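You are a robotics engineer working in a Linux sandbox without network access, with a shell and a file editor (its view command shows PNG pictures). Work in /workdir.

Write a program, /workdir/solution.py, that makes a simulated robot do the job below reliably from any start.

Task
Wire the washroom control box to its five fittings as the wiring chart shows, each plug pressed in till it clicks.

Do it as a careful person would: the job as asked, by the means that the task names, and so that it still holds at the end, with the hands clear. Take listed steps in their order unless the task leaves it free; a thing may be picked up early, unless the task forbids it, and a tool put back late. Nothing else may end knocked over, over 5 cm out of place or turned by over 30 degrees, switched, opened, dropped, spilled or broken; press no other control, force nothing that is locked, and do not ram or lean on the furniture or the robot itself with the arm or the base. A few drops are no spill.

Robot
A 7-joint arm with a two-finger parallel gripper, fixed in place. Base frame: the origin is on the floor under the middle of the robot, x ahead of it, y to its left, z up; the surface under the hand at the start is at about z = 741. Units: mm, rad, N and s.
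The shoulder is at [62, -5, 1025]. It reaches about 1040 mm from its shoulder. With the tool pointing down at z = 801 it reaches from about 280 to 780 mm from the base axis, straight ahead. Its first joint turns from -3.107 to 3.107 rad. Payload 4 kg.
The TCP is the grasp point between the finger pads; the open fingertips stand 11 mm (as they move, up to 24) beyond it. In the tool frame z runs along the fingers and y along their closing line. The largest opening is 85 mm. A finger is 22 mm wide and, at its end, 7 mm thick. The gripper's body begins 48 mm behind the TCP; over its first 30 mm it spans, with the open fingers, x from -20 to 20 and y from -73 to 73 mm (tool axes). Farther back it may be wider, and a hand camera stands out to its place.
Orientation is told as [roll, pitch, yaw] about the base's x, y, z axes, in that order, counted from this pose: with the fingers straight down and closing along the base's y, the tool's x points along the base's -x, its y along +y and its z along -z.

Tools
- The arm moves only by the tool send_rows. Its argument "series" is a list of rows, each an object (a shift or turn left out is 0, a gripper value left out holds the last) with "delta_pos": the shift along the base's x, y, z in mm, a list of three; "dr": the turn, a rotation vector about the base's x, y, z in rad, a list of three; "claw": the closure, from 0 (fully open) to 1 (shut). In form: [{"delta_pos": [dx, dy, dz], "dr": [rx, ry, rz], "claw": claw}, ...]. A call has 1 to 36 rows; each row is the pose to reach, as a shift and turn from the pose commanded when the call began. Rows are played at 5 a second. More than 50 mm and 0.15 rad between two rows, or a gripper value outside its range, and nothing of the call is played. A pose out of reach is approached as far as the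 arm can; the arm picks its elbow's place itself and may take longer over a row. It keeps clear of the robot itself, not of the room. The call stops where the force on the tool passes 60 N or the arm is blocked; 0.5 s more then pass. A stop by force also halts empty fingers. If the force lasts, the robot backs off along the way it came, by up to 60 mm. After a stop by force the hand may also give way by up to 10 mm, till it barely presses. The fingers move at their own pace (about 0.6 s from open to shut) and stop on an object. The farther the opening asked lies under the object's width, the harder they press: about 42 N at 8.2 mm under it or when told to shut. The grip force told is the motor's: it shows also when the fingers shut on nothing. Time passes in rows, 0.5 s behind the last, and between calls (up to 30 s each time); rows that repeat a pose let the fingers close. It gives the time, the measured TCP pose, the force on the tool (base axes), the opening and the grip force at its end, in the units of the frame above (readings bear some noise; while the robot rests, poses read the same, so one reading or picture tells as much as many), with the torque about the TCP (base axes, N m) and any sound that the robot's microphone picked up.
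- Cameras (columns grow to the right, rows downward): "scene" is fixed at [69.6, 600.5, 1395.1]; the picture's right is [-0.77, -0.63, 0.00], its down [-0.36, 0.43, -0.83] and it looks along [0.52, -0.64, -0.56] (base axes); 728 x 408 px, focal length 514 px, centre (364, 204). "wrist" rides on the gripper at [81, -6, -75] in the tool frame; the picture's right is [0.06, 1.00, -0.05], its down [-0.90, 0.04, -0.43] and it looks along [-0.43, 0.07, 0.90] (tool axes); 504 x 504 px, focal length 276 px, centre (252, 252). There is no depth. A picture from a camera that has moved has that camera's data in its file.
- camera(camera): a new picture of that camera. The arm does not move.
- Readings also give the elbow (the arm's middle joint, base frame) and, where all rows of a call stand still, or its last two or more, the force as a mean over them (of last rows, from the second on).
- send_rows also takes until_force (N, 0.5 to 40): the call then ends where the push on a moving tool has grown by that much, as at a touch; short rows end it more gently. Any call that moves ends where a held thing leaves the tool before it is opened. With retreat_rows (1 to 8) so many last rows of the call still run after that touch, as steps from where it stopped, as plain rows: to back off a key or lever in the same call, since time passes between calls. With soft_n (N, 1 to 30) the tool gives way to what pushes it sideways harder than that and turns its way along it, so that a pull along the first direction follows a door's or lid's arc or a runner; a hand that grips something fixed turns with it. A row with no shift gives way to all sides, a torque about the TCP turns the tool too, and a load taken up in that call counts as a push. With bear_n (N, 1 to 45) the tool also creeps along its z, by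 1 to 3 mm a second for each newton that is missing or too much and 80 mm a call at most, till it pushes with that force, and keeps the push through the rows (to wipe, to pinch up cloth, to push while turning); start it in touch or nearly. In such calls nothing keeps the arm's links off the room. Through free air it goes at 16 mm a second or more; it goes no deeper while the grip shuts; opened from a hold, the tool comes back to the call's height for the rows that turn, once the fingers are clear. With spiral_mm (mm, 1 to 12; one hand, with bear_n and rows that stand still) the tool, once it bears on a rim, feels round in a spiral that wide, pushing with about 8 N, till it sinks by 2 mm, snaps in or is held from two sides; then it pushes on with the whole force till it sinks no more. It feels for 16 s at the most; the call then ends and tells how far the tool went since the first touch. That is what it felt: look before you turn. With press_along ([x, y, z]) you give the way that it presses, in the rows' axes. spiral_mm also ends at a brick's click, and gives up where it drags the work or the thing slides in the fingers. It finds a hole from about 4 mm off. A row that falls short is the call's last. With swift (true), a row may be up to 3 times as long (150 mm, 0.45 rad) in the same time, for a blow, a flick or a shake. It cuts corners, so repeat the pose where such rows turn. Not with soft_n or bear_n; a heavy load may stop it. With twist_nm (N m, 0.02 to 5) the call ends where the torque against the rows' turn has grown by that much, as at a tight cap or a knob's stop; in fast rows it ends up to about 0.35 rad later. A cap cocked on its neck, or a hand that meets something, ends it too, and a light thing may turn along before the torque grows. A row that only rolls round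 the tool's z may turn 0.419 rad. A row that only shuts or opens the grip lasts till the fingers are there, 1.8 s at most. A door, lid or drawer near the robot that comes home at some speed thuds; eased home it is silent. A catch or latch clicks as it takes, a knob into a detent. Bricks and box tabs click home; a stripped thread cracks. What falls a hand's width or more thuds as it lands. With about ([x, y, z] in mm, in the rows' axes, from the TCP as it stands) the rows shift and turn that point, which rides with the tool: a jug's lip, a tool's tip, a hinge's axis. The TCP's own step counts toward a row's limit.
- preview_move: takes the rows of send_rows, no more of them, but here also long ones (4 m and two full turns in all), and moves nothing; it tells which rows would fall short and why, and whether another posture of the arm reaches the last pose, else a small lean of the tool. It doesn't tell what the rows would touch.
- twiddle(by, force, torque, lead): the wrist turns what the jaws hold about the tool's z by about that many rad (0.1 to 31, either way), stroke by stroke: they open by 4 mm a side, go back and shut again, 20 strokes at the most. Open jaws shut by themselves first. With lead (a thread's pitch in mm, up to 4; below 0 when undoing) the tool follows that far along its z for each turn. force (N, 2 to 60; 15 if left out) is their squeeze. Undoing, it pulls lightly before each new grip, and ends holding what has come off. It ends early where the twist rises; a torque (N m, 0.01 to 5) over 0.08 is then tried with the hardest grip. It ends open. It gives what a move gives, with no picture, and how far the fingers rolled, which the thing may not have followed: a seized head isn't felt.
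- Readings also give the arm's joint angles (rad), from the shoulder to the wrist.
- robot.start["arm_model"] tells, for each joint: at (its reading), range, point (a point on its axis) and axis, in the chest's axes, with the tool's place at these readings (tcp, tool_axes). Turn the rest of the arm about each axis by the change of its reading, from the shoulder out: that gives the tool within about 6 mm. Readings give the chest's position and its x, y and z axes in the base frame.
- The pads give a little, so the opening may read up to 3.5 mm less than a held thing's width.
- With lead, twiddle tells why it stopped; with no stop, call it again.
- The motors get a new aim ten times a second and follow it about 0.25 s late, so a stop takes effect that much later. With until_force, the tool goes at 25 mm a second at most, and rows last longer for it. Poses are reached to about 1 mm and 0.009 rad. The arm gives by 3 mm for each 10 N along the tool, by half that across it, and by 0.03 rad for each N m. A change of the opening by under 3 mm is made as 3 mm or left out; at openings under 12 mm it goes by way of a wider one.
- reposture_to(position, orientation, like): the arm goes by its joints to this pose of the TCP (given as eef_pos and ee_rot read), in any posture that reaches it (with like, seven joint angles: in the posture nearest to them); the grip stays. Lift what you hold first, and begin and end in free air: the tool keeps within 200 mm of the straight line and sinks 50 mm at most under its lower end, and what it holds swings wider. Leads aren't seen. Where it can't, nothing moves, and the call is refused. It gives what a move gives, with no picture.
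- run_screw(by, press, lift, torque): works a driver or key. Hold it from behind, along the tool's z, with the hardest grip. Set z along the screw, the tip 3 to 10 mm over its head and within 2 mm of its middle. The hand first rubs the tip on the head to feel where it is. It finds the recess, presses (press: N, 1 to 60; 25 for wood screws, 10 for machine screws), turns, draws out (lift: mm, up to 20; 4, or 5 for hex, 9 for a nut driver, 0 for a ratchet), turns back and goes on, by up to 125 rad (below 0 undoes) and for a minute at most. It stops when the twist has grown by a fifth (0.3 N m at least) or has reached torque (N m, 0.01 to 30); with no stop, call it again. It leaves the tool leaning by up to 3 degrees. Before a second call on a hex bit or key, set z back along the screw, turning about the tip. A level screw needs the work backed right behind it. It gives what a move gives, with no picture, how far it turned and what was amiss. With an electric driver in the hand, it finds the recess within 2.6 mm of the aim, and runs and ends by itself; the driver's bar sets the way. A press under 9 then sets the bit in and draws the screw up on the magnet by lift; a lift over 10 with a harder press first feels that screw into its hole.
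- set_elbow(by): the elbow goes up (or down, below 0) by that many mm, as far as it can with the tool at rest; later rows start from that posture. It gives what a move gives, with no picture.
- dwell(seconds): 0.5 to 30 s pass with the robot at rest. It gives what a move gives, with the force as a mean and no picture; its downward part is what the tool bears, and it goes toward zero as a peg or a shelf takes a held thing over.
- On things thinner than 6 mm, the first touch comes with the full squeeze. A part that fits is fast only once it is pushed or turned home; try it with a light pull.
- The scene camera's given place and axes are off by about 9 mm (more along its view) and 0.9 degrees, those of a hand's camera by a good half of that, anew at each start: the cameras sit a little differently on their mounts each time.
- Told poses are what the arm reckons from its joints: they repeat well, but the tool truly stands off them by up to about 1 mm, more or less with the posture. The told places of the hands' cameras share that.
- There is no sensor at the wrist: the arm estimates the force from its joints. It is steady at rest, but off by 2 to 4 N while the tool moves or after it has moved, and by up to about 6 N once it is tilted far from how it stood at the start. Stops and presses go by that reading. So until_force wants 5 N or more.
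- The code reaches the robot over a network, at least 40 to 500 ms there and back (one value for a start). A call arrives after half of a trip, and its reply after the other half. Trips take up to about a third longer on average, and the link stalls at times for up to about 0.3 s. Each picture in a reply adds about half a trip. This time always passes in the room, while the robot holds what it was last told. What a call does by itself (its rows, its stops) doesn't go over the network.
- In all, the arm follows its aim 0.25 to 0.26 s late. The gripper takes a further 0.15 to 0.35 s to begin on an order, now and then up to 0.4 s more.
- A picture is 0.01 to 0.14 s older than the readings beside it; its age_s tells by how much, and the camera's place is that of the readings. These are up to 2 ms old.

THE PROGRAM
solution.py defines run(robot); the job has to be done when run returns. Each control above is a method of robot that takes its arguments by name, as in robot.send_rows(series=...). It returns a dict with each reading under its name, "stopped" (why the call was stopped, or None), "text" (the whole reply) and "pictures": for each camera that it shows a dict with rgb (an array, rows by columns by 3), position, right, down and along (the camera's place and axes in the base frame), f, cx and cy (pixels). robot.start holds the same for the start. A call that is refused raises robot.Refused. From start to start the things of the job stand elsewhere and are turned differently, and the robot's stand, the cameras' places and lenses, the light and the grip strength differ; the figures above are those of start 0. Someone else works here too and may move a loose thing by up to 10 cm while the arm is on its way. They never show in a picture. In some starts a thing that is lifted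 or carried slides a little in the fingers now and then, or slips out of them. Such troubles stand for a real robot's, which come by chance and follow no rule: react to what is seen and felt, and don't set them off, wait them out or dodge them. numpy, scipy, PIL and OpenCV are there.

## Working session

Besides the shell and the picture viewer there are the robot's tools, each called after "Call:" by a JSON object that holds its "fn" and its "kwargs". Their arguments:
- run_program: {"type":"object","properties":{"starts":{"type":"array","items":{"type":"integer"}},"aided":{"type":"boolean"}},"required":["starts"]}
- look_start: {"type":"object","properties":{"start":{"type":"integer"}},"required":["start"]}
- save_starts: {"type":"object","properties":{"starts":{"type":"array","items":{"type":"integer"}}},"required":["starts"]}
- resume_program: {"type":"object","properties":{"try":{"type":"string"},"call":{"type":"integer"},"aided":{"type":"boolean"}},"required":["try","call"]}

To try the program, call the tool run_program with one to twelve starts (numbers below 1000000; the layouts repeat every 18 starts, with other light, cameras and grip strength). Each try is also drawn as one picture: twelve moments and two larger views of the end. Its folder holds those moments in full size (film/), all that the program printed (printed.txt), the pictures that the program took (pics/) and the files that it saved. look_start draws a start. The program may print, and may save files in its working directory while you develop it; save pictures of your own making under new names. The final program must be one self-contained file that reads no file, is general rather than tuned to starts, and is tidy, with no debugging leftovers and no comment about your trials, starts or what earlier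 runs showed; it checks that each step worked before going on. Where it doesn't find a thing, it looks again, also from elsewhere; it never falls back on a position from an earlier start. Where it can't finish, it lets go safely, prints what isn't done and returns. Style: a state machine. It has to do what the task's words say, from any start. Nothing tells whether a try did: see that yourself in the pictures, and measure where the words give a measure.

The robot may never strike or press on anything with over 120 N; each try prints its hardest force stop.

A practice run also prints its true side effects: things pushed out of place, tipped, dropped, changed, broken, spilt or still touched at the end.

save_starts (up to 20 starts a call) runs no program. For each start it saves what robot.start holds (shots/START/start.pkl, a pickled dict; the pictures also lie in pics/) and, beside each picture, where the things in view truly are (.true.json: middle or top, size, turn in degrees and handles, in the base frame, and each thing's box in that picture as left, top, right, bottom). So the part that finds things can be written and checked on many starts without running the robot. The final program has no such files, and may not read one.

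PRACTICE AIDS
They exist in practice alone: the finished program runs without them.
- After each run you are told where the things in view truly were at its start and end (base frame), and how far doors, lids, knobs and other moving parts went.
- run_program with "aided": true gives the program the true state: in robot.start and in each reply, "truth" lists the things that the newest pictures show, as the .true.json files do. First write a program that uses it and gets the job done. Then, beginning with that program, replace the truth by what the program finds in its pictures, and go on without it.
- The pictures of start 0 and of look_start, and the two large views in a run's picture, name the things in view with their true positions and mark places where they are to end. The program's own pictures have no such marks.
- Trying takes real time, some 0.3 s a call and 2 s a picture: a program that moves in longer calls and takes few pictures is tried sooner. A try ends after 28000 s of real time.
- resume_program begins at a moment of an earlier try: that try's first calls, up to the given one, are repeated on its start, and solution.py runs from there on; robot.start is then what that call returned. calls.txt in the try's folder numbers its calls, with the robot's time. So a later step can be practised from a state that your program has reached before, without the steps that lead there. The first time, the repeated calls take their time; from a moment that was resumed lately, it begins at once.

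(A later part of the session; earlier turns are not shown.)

Call:
{"fn": "run_program", "kwargs": {"starts": [600012,611101,622208,633315,644404,655511,666618,677707,688814]}}

```text
start 600012: the program ran to its end; ended at 1329 s after 464 calls; force stops 0; side effects: none; picture: runs/024_start600012/film.png
truly, at the start (base frame, mm): red lead middle [435.0, 155.0, 744.0]; red plug middle [549.0, 147.0, 749.0], turned -114.0 degrees; red plug middle [542.0, 100.0, 749.0], turned -107.0 degrees; green lead middle [506.0, -312.0, 744.0]; green plug middle [588.0, -277.0, 749.0], turned -95.0 degrees; green plug middle [649.0, -317.0, 749.0], turned -65.0 degrees; black lead middle [481.0, -20.0, 744.0]; black plug middle [567.0, 42.0, 749.0], turned -77.0 degrees; black plug middle [594.0, 5.0, 749.0], turned -44.0 degrees; blue lead middle [497.0, 271.0, 744.0]; blue plug middle [589.0, 333.0, 749.0], turned -55.0 degrees; blue plug middle [609.0, 304.0, 749.0], turned -63.0 degrees; yellow lead middle [489.0, -45.0, 746.0]; yellow plug middle [624.0, -109.0, 749.0], turned -123.0 degrees; yellow plug middle [513.0, -145.0, 749.0], turned -153.0 degrees
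truly, at the end (base frame, mm): red lead middle [567.0, 216.0, 767.0]; red plug middle [660.0, 364.0, 791.0], turned -88.0 degrees; red plug middle [668.0, 86.0, 790.0], turned -89.0 degrees; green lead middle [555.0, 114.0, 763.0]; green plug middle [666.0, 165.0, 791.0], turned -88.0 degrees; green plug middle [670.0, 47.0, 791.0], turned -88.0 degrees; black lead middle [567.0, 120.0, 764.0]; black plug middle [671.0, 9.0, 790.0], turned 91.0 degrees; black plug middle [663.0, 264.0, 790.0], turned -88.0 degrees; blue lead middle [568.0, -134.0, 762.0]; blue plug middle [672.0, -29.0, 791.0], turned -88.0 degrees; blue plug middle [679.0, -249.0, 790.0], turned -88.0 degrees; yellow lead middle [583.0, -123.0, 766.0]; yellow plug middle [676.0, -146.0, 791.0], turned -88.0 degrees; yellow plug middle [673.0, -68.0, 791.0], turned -88.0 degrees

start 611101: the program ran to its end; ended at 1352 s after 531 calls; force stops 0; side effects: none; picture: runs/024_start611101/film.png
truly, at the start (base frame, mm): red lead middle [461.0, 127.0, 748.0]; red plug middle [558.0, 193.0, 752.0], turned -79.0 degrees; red plug middle [577.0, 116.0, 752.0], turned -47.0 degrees; green lead middle [484.0, -177.0, 747.0]; green plug middle [594.0, -208.0, 752.0], turned -115.0 degrees; green plug middle [560.0, -271.0, 752.0], turned -109.0 degrees; black lead middle [557.0, 95.0, 747.0]; black plug middle [680.0, 104.0, 752.0], turned -99.0 degrees; black plug middle [655.0, 83.0, 752.0], turned -85.0 degrees; blue lead middle [503.0, 369.0, 747.0]; blue plug middle [567.0, 439.0, 752.0], turned -79.0 degrees; blue plug middle [661.0, 327.0, 752.0], turned -105.0 degrees; yellow lead middle [489.0, -177.0, 752.0]; yellow plug middle [561.0, -85.0, 752.0], turned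 -55.0 degrees; yellow plug middle [625.0, -159.0, 752.0], turned -66.0 degrees
truly, at the end (base frame, mm): red lead middle [623.0, 253.0, 772.0]; red plug middle [702.0, 94.0, 790.0], turned -95.0 degrees; red plug middle [728.0, 379.0, 790.0], turned 85.0 degrees; green lead middle [592.0, 119.0, 777.0]; green plug middle [699.0, 60.0, 790.0], turned 85.0 degrees; green plug middle [710.0, 181.0, 790.0], turned -95.0 degrees; black lead middle [609.0, 163.0, 762.0]; black plug middle [719.0, 280.0, 790.0], turned -95.0 degrees; black plug middle [696.0, 26.0, 790.0], turned -96.0 degrees; blue lead middle [578.0, -104.0, 763.0]; blue plug middle [693.0, -9.0, 790.0], turned -94.0 degrees; blue plug middle [673.0, -231.0, 790.0], turned -95.0 degrees; yellow lead middle [591.0, -83.0, 768.0]; yellow plug middle [682.0, -129.0, 790.0], turned -96.0 degrees; yellow plug middle [690.0, -43.0, 790.0], turned -95.0 degrees

start 622208: the program ran to its end; ended at 1280 s after 458 calls; force stops 0; side effects: none; picture: runs/024_start622208/film.png
truly, at the start (base frame, mm): red lead middle [504.0, 288.0, 751.0]; red plug middle [599.0, 320.0, 756.0], turned -107.0 degrees; red plug middle [630.0, 197.0, 756.0], turned -117.0 degrees; green lead middle [410.0, -215.0, 751.0]; green plug middle [479.0, -100.0, 756.0], turned -30.0 degrees; green plug middle [476.0, -158.0, 756.0], turned -31.0 degrees; black lead middle [513.0, 56.0, 751.0]; black plug middle [627.0, 87.0, 756.0], turned -91.0 degrees; black plug middle [626.0, 23.0, 756.0], turned -90.0 degrees; blue lead middle [547.0, 457.0, 751.0]; blue plug middle [635.0, 455.0, 756.0], turned -123.0 degrees; blue plug middle [673.0, 405.0, 756.0], turned -99.0 degrees; yellow lead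 middle [542.0, -16.0, 752.0]; yellow plug middle [614.0, -40.0, 756.0], turned -123.0 degrees; yellow plug middle [594.0, -156.0, 756.0], turned -123.0 degrees
truly, at the end (base frame, mm): red lead middle [599.0, 289.0, 769.0]; red plug middle [700.0, 431.0, 795.0], turned -92.0 degrees; red plug middle [687.0, 146.0, 795.0], turned -93.0 degrees; green lead middle [579.0, 180.0, 768.0]; green plug middle [691.0, 232.0, 795.0], turned -92.0 degrees; green plug middle [686.0, 111.0, 795.0], turned -92.0 degrees; black lead middle [592.0, 203.0, 765.0]; black plug middle [695.0, 331.0, 795.0], turned -92.0 degrees; black plug middle [684.0, 76.0, 795.0], turned -93.0 degrees; blue lead middle [573.0, -62.0, 768.0]; blue plug middle [683.0, 41.0, 795.0], turned -92.0 degrees; blue plug middle [673.0, -182.0, 794.0], turned -93.0 degrees; yellow lead middle [602.0, 0.0, 771.0]; yellow plug middle [678.0, -79.0, 795.0], turned -93.0 degrees; yellow plug middle [681.0, 6.0, 795.0], turned -92.0 degrees

start 633315: the program ran to its end; ended at 1140 s after 454 calls; force stops 0; side effects: none; picture: runs/024_start633315/film.png
truly, at the start (base frame, mm): red lead middle [518.0, 277.0, 741.0]; red plug middle [653.0, 309.0, 745.0], turned -90.0 degrees; red plug middle [614.0, 234.0, 745.0], turned -93.0 degrees; green lead middle [512.0, -206.0, 740.0]; green plug middle [612.0, -142.0, 745.0], turned -80.0 degrees; green plug middle [627.0, -198.0, 745.0], turned -63.0 degrees; black lead middle [556.0, 113.0, 741.0]; black plug middle [588.0, 300.0, 749.0], turned 7.0 degrees; black plug middle [681.0, -20.0, 745.0], turned -124.0 degrees; blue lead middle [457.0, 385.0, 741.0]; blue plug middle [534.0, 512.0, 745.0], turned -48.0 degrees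; blue plug middle [553.0, 404.0, 745.0], turned -49.0 degrees; yellow lead middle [531.0, -41.0, 740.0]; yellow plug middle [641.0, -18.0, 745.0], turned -99.0 degrees; yellow plug middle [651.0, -74.0, 745.0], turned -81.0 degrees
truly, at the end (base frame, mm): red lead middle [586.0, 290.0, 757.0]; red plug middle [670.0, 441.0, 785.0], turned -85.0 degrees; red plug middle [691.0, 162.0, 785.0], turned -86.0 degrees; green lead middle [585.0, 159.0, 781.0]; green plug middle [694.0, 125.0, 785.0], turned -171.0 degrees; green plug middle [685.0, 243.0, 786.0], turned -85.0 degrees; black lead middle [589.0, 213.0, 754.0]; black plug middle [677.0, 341.0, 785.0], turned -85.0 degrees; black plug middle [697.0, 88.0, 785.0], turned -86.0 degrees; blue lead middle [602.0, -70.0, 756.0]; blue plug middle [700.0, 50.0, 785.0], turned -85.0 degrees; blue plug middle [717.0, -170.0, 786.0], turned -86.0 degrees; yellow lead middle [611.0, -23.0, 763.0]; yellow plug middle [709.0, -67.0, 785.0], turned -86.0 degrees; yellow plug middle [702.0, 13.0, 786.0], turned -85.0 degrees

start 644404: the program ran to its end; ended at 1284 s after 520 calls; force stops 0; side effects: none; picture: runs/024_start644404/film.png
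truly, at the start (base frame, mm): red lead middle [473.0, 191.0, 740.0]; red plug middle [610.0, 216.0, 743.0], turned -101.0 degrees; red plug middle [563.0, 119.0, 743.0], turned -122.0 degrees; green lead middle [477.0, -288.0, 738.0]; green plug middle [613.0, -288.0, 743.0], turned -100.0 degrees; green plug middle [557.0, -374.0, 743.0], turned -121.0 degrees; black lead middle [516.0, -9.0, 741.0]; black plug middle [658.0, 8.0, 743.0], turned -90.0 degrees; black plug middle [594.0, -65.0, 744.0], turned -107.0 degrees; blue lead middle [518.0, 278.0, 738.0]; blue plug middle [597.0, 367.0, 743.0], turned -88.0 degrees; blue plug middle [654.0, 263.0, 743.0], turned -83.0 degrees; yellow lead middle [447.0, -114.0, 739.0]; yellow plug middle [553.0, -119.0, 744.0], turned -128.0 degrees; yellow plug middle [539.0, -229.0, 743.0], turned -126.0 degrees
truly, at the end (base frame, mm): red lead middle [614.0, 167.0, 758.0]; red plug middle [698.0, 11.0, 783.0], turned -94.0 degrees; red plug middle [714.0, 292.0, 783.0], turned 87.0 degrees; green lead middle [588.0, 25.0, 772.0]; green plug middle [696.0, -25.0, 783.0], turned 87.0 degrees; green plug middle [703.0, 94.0, 783.0], turned -93.0 degrees; black lead middle [604.0, 71.0, 753.0]; black plug middle [708.0, 192.0, 783.0], turned -93.0 degrees; black plug middle [694.0, -62.0, 783.0], turned -93.0 degrees; blue lead middle [578.0, -196.0, 757.0]; blue plug middle [692.0, -99.0, 783.0], turned -93.0 degrees; blue plug middle [679.0, -319.0, 783.0], turned -93.0 degrees; yellow lead middle [579.0, -185.0, 756.0]; yellow plug middle [690.0, -135.0, 783.0], turned -93.0 degrees; yellow plug middle [685.0, -217.0, 783.0], turned -93.0 degrees

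start 655511: the program ran to its end; ended at 1279 s after 486 calls; force stops 0; side effects: none; picture: runs/024_start655511/film.png
truly, at the start (base frame, mm): red lead middle [552.0, 157.0, 748.0]; red plug middle [666.0, 233.0, 752.0], turned -62.0 degrees; red plug middle [654.0, 154.0, 752.0], turned -60.0 degrees; green lead middle [531.0, -201.0, 749.0]; green plug middle [598.0, -181.0, 752.0], turned -115.0 degrees; green plug middle [681.0, -259.0, 752.0], turned -108.0 degrees; black lead middle [490.0, 89.0, 747.0]; black plug middle [608.0, 100.0, 752.0], turned -101.0 degrees; black plug middle [597.0, 37.0, 752.0], turned -100.0 degrees; blue lead middle [523.0, 389.0, 747.0]; blue plug middle [644.0, 410.0, 752.0], turned -97.0 degrees; blue plug middle [627.0, 362.0, 752.0], turned -79.0 degrees; yellow lead middle [497.0, -98.0, 747.0]; yellow plug middle [570.0, -5.0, 752.0], turned -63.0 degrees; yellow plug middle [616.0, -72.0, 752.0], turned -50.0 degrees
truly, at the end (base frame, mm): red lead middle [594.0, 253.0, 772.0]; red plug middle [697.0, 111.0, 791.0], turned -87.0 degrees; red plug middle [679.0, 394.0, 791.0], turned 94.0 degrees; green lead middle [607.0, 111.0, 771.0]; green plug middle [699.0, 75.0, 791.0], turned -86.0 degrees; green plug middle [692.0, 195.0, 791.0], turned -86.0 degrees; black lead middle [601.0, 182.0, 771.0]; black plug middle [701.0, 40.0, 791.0], turned -87.0 degrees; black plug middle [685.0, 294.0, 791.0], turned 94.0 degrees; blue lead middle [610.0, -117.0, 776.0]; blue plug middle [717.0, -217.0, 791.0], turned 92.0 degrees; blue plug middle [702.0, 4.0, 790.0], turned -87.0 degrees; yellow lead middle [597.0, -85.0, 768.0]; yellow plug middle [706.0, -32.0, 791.0], turned -86.0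 degrees; yellow plug middle [711.0, -115.0, 791.0], turned -86.0 degrees

start 666618: the program ran to its end; ended at 1257 s after 462 calls; force stops 0; side effects: none; picture: runs/024_start666618/film.png
truly, at the start (base frame, mm): red lead middle [508.0, 98.0, 738.0]; red plug middle [582.0, 191.0, 742.0], turned -54.0 degrees; red plug middle [619.0, 139.0, 742.0], turned -54.0 degrees; green lead middle [532.0, -337.0, 737.0]; green plug middle [603.0, -250.0, 742.0], turned -62.0 degrees; green plug middle [637.0, -288.0, 742.0], turned -44.0 degrees; black lead middle [470.0, 11.0, 738.0]; black plug middle [588.0, 28.0, 742.0], turned -100.0 degrees; black plug middle [577.0, -36.0, 742.0], turned -97.0 degrees; blue lead middle [381.0, 343.0, 737.0]; blue plug middle [484.0, 411.0, 742.0], turned -76.0 degrees; blue plug middle [499.0, 323.0, 742.0], turned -66.0 degrees; yellow lead middle [508.0, -127.0, 738.0]; yellow plug middle [623.0, -61.0, 742.0], turned -68.0 degrees; yellow plug middle [621.0, -181.0, 742.0], turned -78.0 degrees
truly, at the end (base frame, mm): red lead middle [567.0, 231.0, 752.0]; red plug middle [649.0, 378.0, 781.0], turned -85.0 degrees; red plug middle [671.0, 94.0, 780.0], turned -86.0 degrees; green lead middle [558.0, 115.0, 755.0]; green plug middle [664.0, 180.0, 780.0], turned -86.0 degrees; green plug middle [674.0, 59.0, 781.0], turned -86.0 degrees; black lead middle [574.0, 125.0, 757.0]; black plug middle [676.0, 24.0, 780.0], turned 94.0 degrees; black plug middle [656.0, 278.0, 780.0], turned -85.0 degrees; blue lead middle [583.0, -121.0, 754.0]; blue plug middle [679.0, -11.0, 781.0], turned -85.0 degrees; blue plug middle [696.0, -233.0, 780.0], turned -86.0 degrees; yellow lead middle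 [575.0, -97.0, 752.0]; yellow plug middle [682.0, -45.0, 781.0], turned -85.0 degrees; yellow plug middle [688.0, -130.0, 781.0], turned -85.0 degrees

start 677707: the program ran to its end; ended at 1202 s after 495 calls; force stops 0; side effects: none; picture: runs/024_start677707/film.png
truly, at the start (base frame, mm): red lead middle [506.0, 322.0, 741.0]; red plug middle [585.0, 275.0, 745.0], turned -156.0 degrees; red plug middle [612.0, 240.0, 745.0], turned -114.0 degrees; green lead middle [467.0, -238.0, 741.0]; green plug middle [534.0, -251.0, 745.0], turned -121.0 degrees; green plug middle [613.0, -255.0, 745.0], turned -87.0 degrees; black lead middle [535.0, 103.0, 740.0]; black plug middle [598.0, 118.0, 745.0], turned -102.0 degrees; black plug middle [671.0, 145.0, 745.0], turned -80.0 degrees; blue lead middle [435.0, 402.0, 741.0]; blue plug middle [538.0, 329.0, 745.0], turned -127.0 degrees; blue plug middle [502.0, 330.0, 745.0], turned -125.0 degrees; yellow lead middle [497.0, -144.0, 740.0]; yellow plug middle [613.0, -123.0, 745.0], turned -100.0 degrees; yellow plug middle [606.0, -184.0, 745.0], turned -87.0 degrees
truly, at the end (base frame, mm): red lead middle [602.0, 248.0, 765.0]; red plug middle [684.0, 99.0, 786.0], turned -95.0 degrees; red plug middle [709.0, 379.0, 786.0], turned -3.0 degrees; green lead middle [597.0, 118.0, 760.0]; green plug middle [681.0, 62.0, 785.0], turned -95.0 degrees; green plug middle [691.0, 180.0, 786.0], turned -94.0 degrees; black lead middle [590.0, 160.0, 756.0]; black plug middle [700.0, 279.0, 786.0], turned -94.0 degrees; black plug middle [678.0, 25.0, 786.0], turned -95.0 degrees; blue lead middle [560.0, -107.0, 757.0]; blue plug middle [675.0, -12.0, 786.0], turned -95.0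 degrees; blue plug middle [656.0, -232.0, 786.0], turned -95.0 degrees; yellow lead middle [577.0, -69.0, 763.0]; yellow plug middle [664.0, -129.0, 786.0], turned -95.0 degrees; yellow plug middle [671.0, -49.0, 786.0], turned -95.0 degrees

start 688814: the program ran to its end; ended at 1403 s after 523 calls; force stops 0; side effects: none; picture: runs/024_start688814/film.png
truly, at the start (base frame, mm): red lead middle [452.0, 293.0, 752.0]; red plug middle [537.0, 242.0, 754.0], turned -140.0 degrees; red plug middle [525.0, 201.0, 754.0], turned -127.0 degrees; green lead middle [543.0, -365.0, 749.0]; green plug middle [661.0, -309.0, 754.0], turned -89.0 degrees; green plug middle [654.0, -386.0, 754.0], turned -68.0 degrees; black lead middle [511.0, -2.0, 749.0]; black plug middle [584.0, 60.0, 754.0], turned -50.0 degrees; black plug middle [656.0, 3.0, 754.0], turned -88.0 degrees; blue lead middle [515.0, 398.0, 749.0]; blue plug middle [641.0, 405.0, 754.0], turned -57.0 degrees; blue plug middle [595.0, 363.0, 754.0], turned -63.0 degrees; yellow lead middle [528.0, -125.0, 749.0]; yellow plug middle [633.0, -28.0, 754.0], turned -61.0 degrees; yellow plug middle [647.0, -153.0, 754.0], turned -86.0 degrees
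truly, at the end (base frame, mm): red lead middle [571.0, 235.0, 769.0]; red plug middle [653.0, 377.0, 796.0], turned -85.0 degrees; red plug middle [677.0, 102.0, 795.0], turned -86.0 degrees; green lead middle [561.0, 118.0, 767.0]; green plug middle [670.0, 179.0, 795.0], turned -85.0 degrees; green plug middle [680.0, 62.0, 795.0], turned -85.0 degrees; black lead middle [568.0, 146.0, 768.0]; black plug middle [661.0, 277.0, 795.0], turned -83.0 degrees; black plug middle [683.0, 24.0, 796.0], turned -86.0 degrees; blue lead middle [595.0, -151.0, 772.0]; blue plug middle [706.0, -233.0, 796.0], turned 95.0 degrees; blue plug middle [687.0, -15.0, 796.0], turned -85.0 degrees; yellow lead middle [598.0, -113.0, 770.0]; yellow plug middle [697.0, -131.0, 795.0], turned -85.0 degrees; yellow plug middle [690.0, -54.0, 796.0], turned -85.0 degrees
```

```bash
cd /workdir; ls runs | tail -12; ls runs/024_start655511 runs/024_start655511/pics | head -120; cat runs/024_start655511/printed.txt; tail -30 runs/024_start655511/calls.txt
```

```text
022_start50
023_start37
023_start48
024_start600012
024_start611101
024_start622208
024_start633315
024_start644404
024_start655511
024_start666618
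024_start677707
024_start688814
runs/024_start655511:
calls.txt
film
film.png
pics
printed.txt
solution.py

runs/024_start655511/pics:
000_scene.json
000_scene.png
000_wrist.json
000_wrist.png
003_wrist.json
003_wrist.png
005_wrist.json
005_wrist.png
008_wrist.json
008_wrist.png
010_wrist.json
010_wrist.png
013_wrist.json
013_wrist.png
015_wrist.json
015_wrist.png
018_wrist.json
018_wrist.png
020_wrist.json
020_wrist.png
023_wrist.json
023_wrist.png
025_wrist.json
025_wrist.png
028_wrist.json
028_wrist.png
030_wrist.json
030_wrist.png
032_wrist.json
032_wrist.png
035_wrist.json
035_wrist.png
038_wrist.json
038_wrist.png
040_wrist.json
040_wrist.png
042_wrist.json
042_wrist.png
045_wrist.json
045_wrist.png
060_wrist.json
060_wrist.png
062_wrist.json
062_wrist.png
065_wrist.json
065_wrist.png
070_wrist.json
070_wrist.png
087_wrist.json
087_wrist.png
099_wrist.json
099_wrist.png
102_wrist.json
102_wrist.png
104_wrist.json
104_wrist.png
106_wrist.json
106_wrist.png
109_wrist.json
109_wrist.png
111_wrist.json
111_wrist.png
113_wrist.json
113_wrist.png
118_wrist.json
118_wrist.png
124_wrist.json
124_wrist.png
136_wrist.json
136_wrist.png
138_wrist.json
138_wrist.png
141_wrist.json
141_wrist.png
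143_wrist.json
143_wrist.png
146_wrist.json
146_wrist.png
149_wrist.json
149_wrist.png
151_wrist.json
151_wrist.png
155_wrist.json
155_wrist.png
173_wrist.json
173_wrist.png
185_wrist.json
185_wrist.png
187_wrist.json
187_wrist.png
189_wrist.json
189_wrist.png
191_wrist.json
191_wrist.png
195_wrist.json
195_wrist.png
197_wrist.json
197_wrist.png
199_wrist.json
199_wrist.png
203_wrist.json
203_wrist.png
209_wrist.json
209_wrist.png
221_wrist.json
221_wrist.png
223_wrist.json
223_wrist.png
225_wrist.json
225_wrist.png
227_wrist.json
457 1230.0 s reposture_to
458 1230.2 s camera
459 1233.2 s reposture_to
460 1233.4 s camera
461 1236.3 s reposture_to
462 1236.5 s camera
463 1239.4 s reposture_to
464 1239.6 s camera
465 1242.6 s reposture_to
466 1242.8 s camera
467 1245.7 s reposture_to
468 1245.8 s camera
469 1248.7 s reposture_to
470 1248.9 s camera
471 1251.7 s reposture_to
472 1251.9 s camera
473 1254.8 s reposture_to
474 1255.0 s camera
475 1257.8 s reposture_to
476 1258.0 s camera
477 1261.1 s reposture_to
478 1261.2 s camera
479 1264.2 s reposture_to
480 1264.3 s camera
481 1268.0 s reposture_to
482 1268.2 s camera
483 1271.4 s reposture_to
484 1271.5 s camera
485 1275.8 s send_rows
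486 1278.5 s reposture_to
```

View /workdir/runs/024_start655511/film.png

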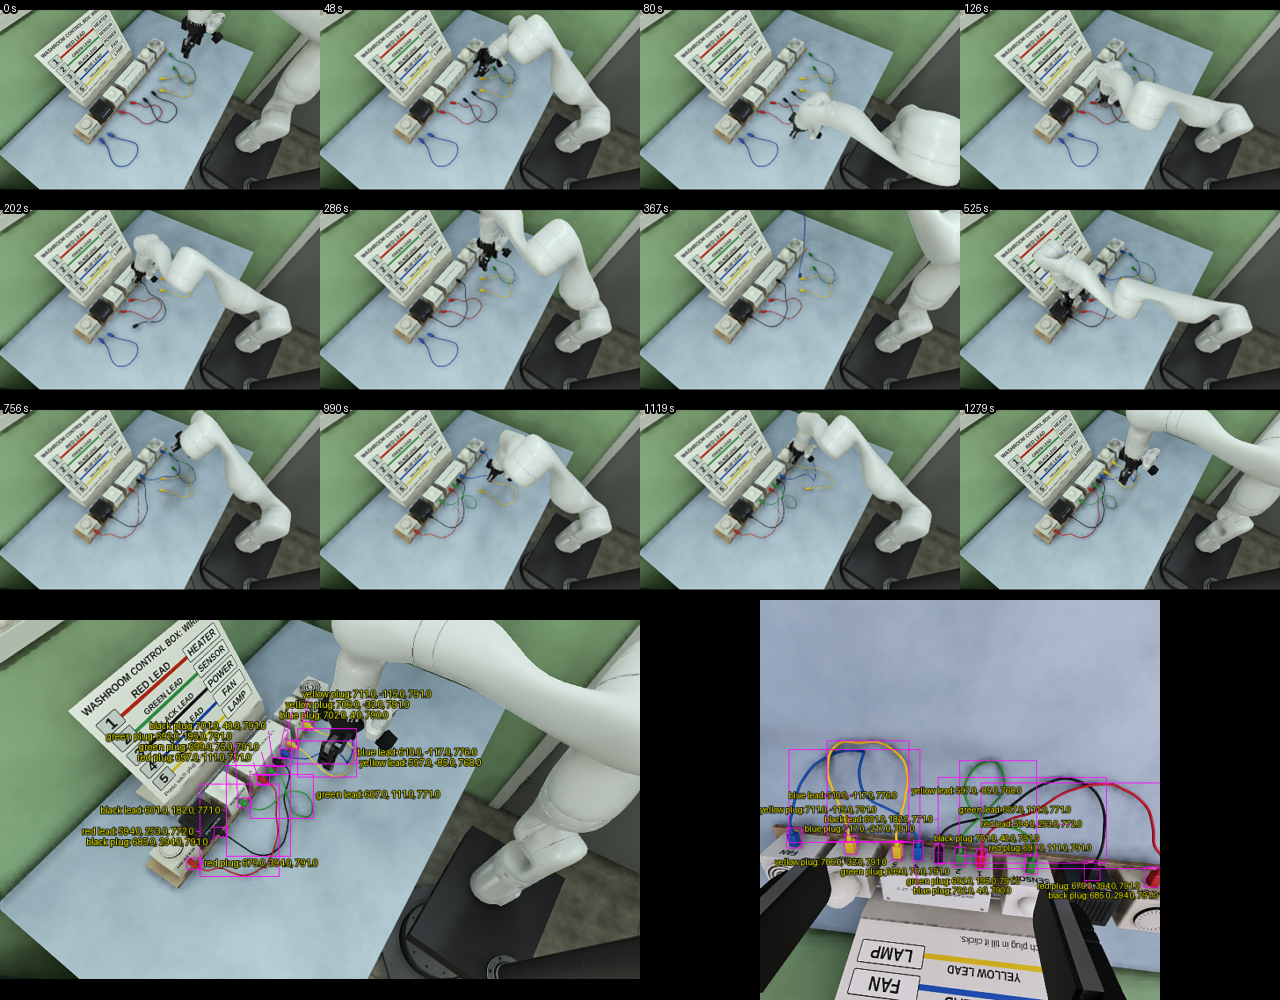

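```bash
cd /workdir; ls runs/024_start655511/pics | grep png | tr '\n' ' '; echo; cat p.py; sed -n 1,400p runs/024_start655511/calls.txt | awk '{printf "%s:%s:%s ", $1,$2,$4}' | fold -w 200
```

```text
000_scene.png 000_wrist.png 003_wrist.png 005_wrist.png 008_wrist.png 010_wrist.png 013_wrist.png 015_wrist.png 018_wrist.png 020_wrist.png 023_wrist.png 025_wrist.png 028_wrist.png 030_wrist.png 032_wrist.png 035_wrist.png 038_wrist.png 040_wrist.png 042_wrist.png 045_wrist.png 060_wrist.png 062_wrist.png 065_wrist.png 070_wrist.png 087_wrist.png 099_wrist.png 102_wrist.png 104_wrist.png 106_wrist.png 109_wrist.png 111_wrist.png 113_wrist.png 118_wrist.png 124_wrist.png 136_wrist.png 138_wrist.png 141_wrist.png 143_wrist.png 146_wrist.png 149_wrist.png 151_wrist.png 155_wrist.png 173_wrist.png 185_wrist.png 187_wrist.png 189_wrist.png 191_wrist.png 195_wrist.png 197_wrist.png 199_wrist.png 203_wrist.png 209_wrist.png 221_wrist.png 223_wrist.png 225_wrist.png 227_wrist.png 229_wrist.png 232_wrist.png 234_wrist.png 238_wrist.png 253_wrist.png 271_wrist.png 273_wrist.png 275_wrist.png 277_wrist.png 280_wrist.png 282_wrist.png 284_wrist.png 288_wrist.png 293_wrist.png 305_wrist.png 307_wrist.png 309_wrist.png 311_wrist.png 313_wrist.png 315_wrist.png 317_wrist.png 322_wrist.png 336_wrist.png 348_wrist.png 350_wrist.png 352_wrist.png 354_wrist.png 356_wrist.png 358_wrist.png 360_wrist.png 365_wrist.png 371_wrist.png 382_wrist.png 385_wrist.png 387_wrist.png 389_wrist.png 391_wrist.png 393_wrist.png 395_wrist.png 399_wrist.png 414_wrist.png 416_wrist.png 418_wrist.png 420_wrist.png 422_wrist.png 424_wrist.png 426_wrist.png 430_wrist.png 443_wrist.png 462_wrist.png 464_wrist.png 466_wrist.png 468_wrist.png 470_wrist.png 472_wrist.png 474_wrist.png 478_wrist.png 484_wrist.png 498_wrist.png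 500_wrist.png 502_wrist.png 504_wrist.png 506_wrist.png 508_wrist.png 510_wrist.png 512_wrist.png 514_wrist.png 516_wrist.png 519_wrist.png 521_wrist.png 523_wrist.png 525_wrist.png 527_wrist.png 529_wrist.png 531_wrist.png 533_wrist.png 535_wrist.png 537_wrist.png 
import sys,glob,cv2,numpy as np
# p.py rundir cols scale idx,idx,a-b [y0,y1,x0,x1]
d,cols,sc=sys.argv[1],int(sys.argv[2]),float(sys.argv[3])
d=d if '/' in d else sorted(glob.glob(f'runs/*_start{d}'))[-1]
F=sorted(glob.glob(d+'/pics/*_wrist.png'),key=lambda f:int(f.split('/')[-1].split('_')[0]))[1:]
I=[i for t in sys.argv[4].split(',') for i in range(int(t.split('-')[0]),int(t.split('-')[-1])+1)]
ims=[]
for i in I:
    im=cv2.imread(F[i])[::-1,::-1]
    if len(sys.argv)>5:
        a=list(map(int,sys.argv[5].split(',')));im=im[a[0]:a[1],a[2]:a[3]]
    im=cv2.resize(im,None,fx=sc,fy=sc,interpolation=cv2.INTER_CUBIC if sc>1 else cv2.INTER_AREA);cv2.putText(im,f'{i}',(3,14),0,.5,(255,0,255),1);ims.append(im)
while len(ims)%cols: ims.append(ims[0]*0)
cv2.imwrite('v/a.png',np.vstack([np.hstack(ims[j:j+cols]) for j in range(0,len(ims),cols)]))
1:13.1:reposture_to 2:13.2:camera 3:16.3:reposture_to 4:16.5:camera 5:18.6:reposture_to 6:18.8:camera 7:21.6:reposture_to 8:21.8:camera 9:24.2:reposture_to 10:24.3:camera 11:27.6:reposture_to 12:27.8:
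camera 13:31.9:reposture_to 14:32.1:camera 15:35.6:reposture_to 16:35.7:camera 17:38.4:reposture_to 18:38.5:camera 19:42.6:reposture_to 20:42.8:camera 21:47.6:reposture_to 22:47.8:camera 23:49.8:repos
ture_to 24:50.0:camera 25:52.0:reposture_to 26:52.2:camera 27:59.3:reposture_to 28:59.5:camera 29:65.5:reposture_to 30:65.6:camera 31:68.0:reposture_to 32:68.1:camera 33:70.5:reposture_to 34:70.6:came
ra 35:73.2:reposture_to 36:73.4:camera 37:75.4:send_rows 38:79.6:reposture_to 39:81.3:send_rows 40:86.3:send_rows 41:87.1:send_rows 42:89.0:send_rows 43:89.9:send_rows 44:94.3:send_rows 45:96.2:send_r
ows 46:100.6:reposture_to 47:100.7:camera 48:105.5:reposture_to 49:105.7:camera 50:111.1:reposture_to 51:111.2:camera 52:113.8:send_rows 53:119.4:reposture_to 54:120.6:send_rows 55:120.8:camera 56:124
.2:send_rows 57:125.7:send_rows 58:127.6:send_rows 59:136.8:send_rows 60:146.1:send_rows 61:148.7:send_rows 62:157.4:send_rows 63:171.5:send_rows 64:180.3:send_rows 65:183.8:send_rows 66:184.0:camera 
67:186.4:send_rows 68:187.9:send_rows 69:190.7:send_rows 70:202.2:send_rows 71:204.3:send_rows 72:205.9:send_rows 73:207.4:send_rows 74:208.2:send_rows 75:210.1:send_rows 76:212.8:reposture_to 77:212.
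9:camera 78:215.3:reposture_to 79:215.4:camera 80:217.8:reposture_to 81:218.0:camera 82:220.3:reposture_to 83:220.5:camera 84:224.4:reposture_to 85:224.6:camera 86:229.5:reposture_to 87:229.6:camera 8
8:235.1:reposture_to 89:235.2:camera 90:237.7:send_rows 91:238.9:reposture_to 92:240.2:send_rows 93:240.3:camera 94:243.8:send_rows 95:245.4:send_rows 96:247.3:send_rows 97:252.3:send_rows 98:252.5:ca
mera 99:254.9:send_rows 100:256.4:send_rows 101:258.9:send_rows 102:270.5:send_rows 103:272.4:send_rows 104:273.6:send_rows 105:275.1:send_rows 106:276.0:send_rows 107:278.2:send_rows 108:280.6:repost
ure_to 109:280.7:camera 110:283.1:reposture_to 111:283.3:camera 112:285.5:reposture_to 113:285.7:camera 114:288.0:reposture_to 115:288.1:camera 116:298.7:reposture_to 117:300.1:send_rows 118:300.3:cam
era 119:305.1:reposture_to 120:305.3:camera 121:311.1:reposture_to 122:311.2:camera 123:313.8:send_rows 124:318.0:reposture_to 125:319.3:send_rows 126:319.4:camera 127:322.9:send_rows 128:324.3:send_r
ows 129:326.2:send_rows 130:335.1:send_rows 131:344.2:send_rows 132:347.7:send_rows 133:357.5:send_rows 134:366.8:send_rows 135:376.0:send_rows 136:378.5:send_rows 137:392.5:send_rows 138:401.3:send_r
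ows 139:405.7:send_rows 140:405.9:camera 141:408.3:send_rows 142:409.8:send_rows 143:412.7:send_rows 144:422.9:send_rows 145:424.6:send_rows 146:426.1:send_rows 147:427.7:send_rows 148:428.6:send_rows
 149:430.4:send_rows 150:432.9:reposture_to 151:433.0:camera 152:435.4:reposture_to 153:435.6:camera 154:438.0:reposture_to 155:438.1:camera 156:440.6:reposture_to 157:440.8:camera 158:444.3:reposture
_to 159:445.6:send_rows 160:445.7:camera 161:449.9:reposture_to 162:450.1:camera 163:455.1:reposture_to 164:455.4:camera 165:457.6:send_rows 166:464.9:reposture_to 167:466.2:send_rows 168:466.4:camera
 169:469.8:send_rows 170:471.3:send_rows 171:473.2:send_rows 172:477.7:send_rows 173:477.9:camera 174:480.3:send_rows 175:481.7:send_rows 176:484.5:send_rows 177:496.5:send_rows 178:498.6:send_rows 17
9:500.0:send_rows 180:501.5:send_rows 181:502.3:send_rows 182:504.2:send_rows 183:506.5:reposture_to 184:506.6:camera 185:509.1:reposture_to 186:509.2:camera 187:511.6:reposture_to 188:511.8:camera 18
9:514.5:reposture_to 190:514.6:camera 191:520.1:reposture_to 192:520.3:camera 193:525.3:reposture_to 194:525.4:camera 195:531.0:reposture_to 196:531.2:camera 197:533.6:send_rows 198:535.9:reposture_to
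 199:537.2:send_rows 200:537.4:camera 201:540.8:send_rows 202:542.3:send_rows 203:544.2:send_rows 204:553.2:send_rows 205:562.5:send_rows 206:564.6:reposture_to 207:568.2:send_rows 208:577.7:send_rows
 209:578.8:send_rows 210:592.9:send_rows 211:601.9:send_rows 212:604.4:send_rows 213:604.6:camera 214:607.0:send_rows 215:608.4:send_rows 216:611.6:send_rows 217:628.9:send_rows 218:632.6:send_rows 21
9:633.6:send_rows 220:634.7:send_rows 221:635.8:send_rows 222:636.8:send_rows 223:637.9:send_rows 224:638.9:send_rows 225:640.8:send_rows 226:642.2:send_rows 227:643.1:send_rows 228:645.2:send_rows 22
9:648.4:reposture_to 230:648.6:camera 231:651.0:reposture_to 232:651.2:camera 233:653.5:reposture_to 234:653.6:camera 235:655.9:reposture_to 236:656.1:camera 237:664.4:reposture_to 238:664.6:camera 23
9:669.5:reposture_to 240:669.7:camera 241:675.0:reposture_to 242:675.2:camera 243:677.7:send_rows 244:679.0:reposture_to 245:680.5:send_rows 246:680.7:camera 247:684.1:send_rows 248:685.5:send_rows 24
9:687.6:send_rows 250:691.8:send_rows 251:692.0:camera 252:694.4:send_rows 253:696.0:send_rows 254:699.3:send_rows 255:717.1:send_rows 256:719.0:send_rows 257:720.4:send_rows 258:721.9:send_rows 259:7
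22.7:send_rows 260:724.6:send_rows 261:726.9:reposture_to 262:727.0:camera 263:729.4:reposture_to 264:729.5:camera 265:731.8:reposture_to 266:731.9:camera 267:734.4:reposture_to 268:734.5:camera 269:7
40.5:reposture_to 270:740.7:camera 271:744.7:reposture_to 272:744.8:camera 273:750.1:reposture_to 274:750.2:camera 275:752.8:send_rows 276:756.3:reposture_to 277:757.6:send_rows 278:757.7:camera 279:7
61.3:send_rows 280:762.7:send_rows 281:764.6:send_rows 282:773.8:send_rows 283:783.0:send_rows 284:785.3:reposture_to 285:794.5:send_rows 286:801.5:send_rows 287:815.4:send_rows 288:824.2:send_rows 28
9:826.7:send_rows 290:828.5:reposture_to 291:828.7:camera 292:831.2:send_rows 293:832.6:send_rows 294:835.8:send_rows 295:841.2:send_rows 296:843.1:send_rows 297:844.4:send_rows 298:845.8:send_rows 29
9:846.7:send_rows 300:848.6:send_rows 301:852.5:reposture_to 302:852.7:camera 303:855.1:reposture_to 304:855.3:camera 305:857.5:reposture_to 306:857.7:camera 307:860.0:reposture_to 308:860.1:camera 30
9:866.7:reposture_to 310:866.9:camera 311:871.9:reposture_to 312:872.0:camera 313:877.7:reposture_to 314:877.8:camera 315:880.0:send_rows 316:891.0:reposture_to 317:892.3:send_rows 318:892.5:camera 31
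9:895.9:send_rows 320:897.3:send_rows 321:899.2:send_rows 322:905.1:send_rows 323:908.0:reposture_to 324:908.1:camera 325:910.6:send_rows 326:912.1:send_rows 327:914.7:send_rows 328:926.5:send_rows 32
9:928.4:send_rows 330:929.8:send_rows 331:931.3:send_rows 332:932.2:send_rows 333:934.0:send_rows 334:937.5:reposture_to 335:937.6:camera 336:940.0:reposture_to 337:940.1:camera 338:942.4:reposture_to
 339:942.6:camera 340:944.9:reposture_to 341:945.0:camera 342:951.3:reposture_to 343:951.5:camera 344:956.1:reposture_to 345:956.3:camera 346:961.6:reposture_to 347:961.8:camera 348:965.6:send_rows 34
9:968.1:reposture_to 350:969.4:send_rows 351:969.5:camera 352:972.9:send_rows 353:974.4:send_rows 354:979.3:send_rows 355:983.3:send_rows 356:984.9:send_rows 357:990.1:send_rows 358:994.0:send_rows 35
9:995.4:send_rows 360:996.9:send_rows 361:998.0:send_rows 362:1001.5:send_rows 363:1002.3:send_rows 364:1005.5:reposture_to 365:1005.7:camera 366:1008.0:reposture_to 367:1008.2:camera 368:1010.6:repos
ture_to 369:1010.8:camera 370:1013.1:reposture_to 371:1013.3:camera 372:1016.8:reposture_to 373:1017.0:camera 374:1021.7:reposture_to 375:1021.9:camera 376:1027.4:reposture_to 377:1027.6:camera 378:10
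30.3:send_rows 379:1034.0:reposture_to 380:1035.2:send_rows 381:1035.4:camera 382:1038.8:send_rows 383:1040.3:send_rows 384:1042.2:send_rows 385:1051.4:send_rows 386:1060.8:send_rows 387:1062.8:repost
ure_to 388:1065.3:send_rows 389:1069.9:send_rows 390:1084.0:send_rows 391:1092.7:send_rows 392:1095.2:send_rows 393:1095.3:camera 394:1097.8:send_rows 395:1099.2:send_rows 396:1101.8:send_rows 397:111
9.1:send_rows 398:1122.7:send_rows 399:1123.8:send_rows 400:1124.8:send_rows 
```

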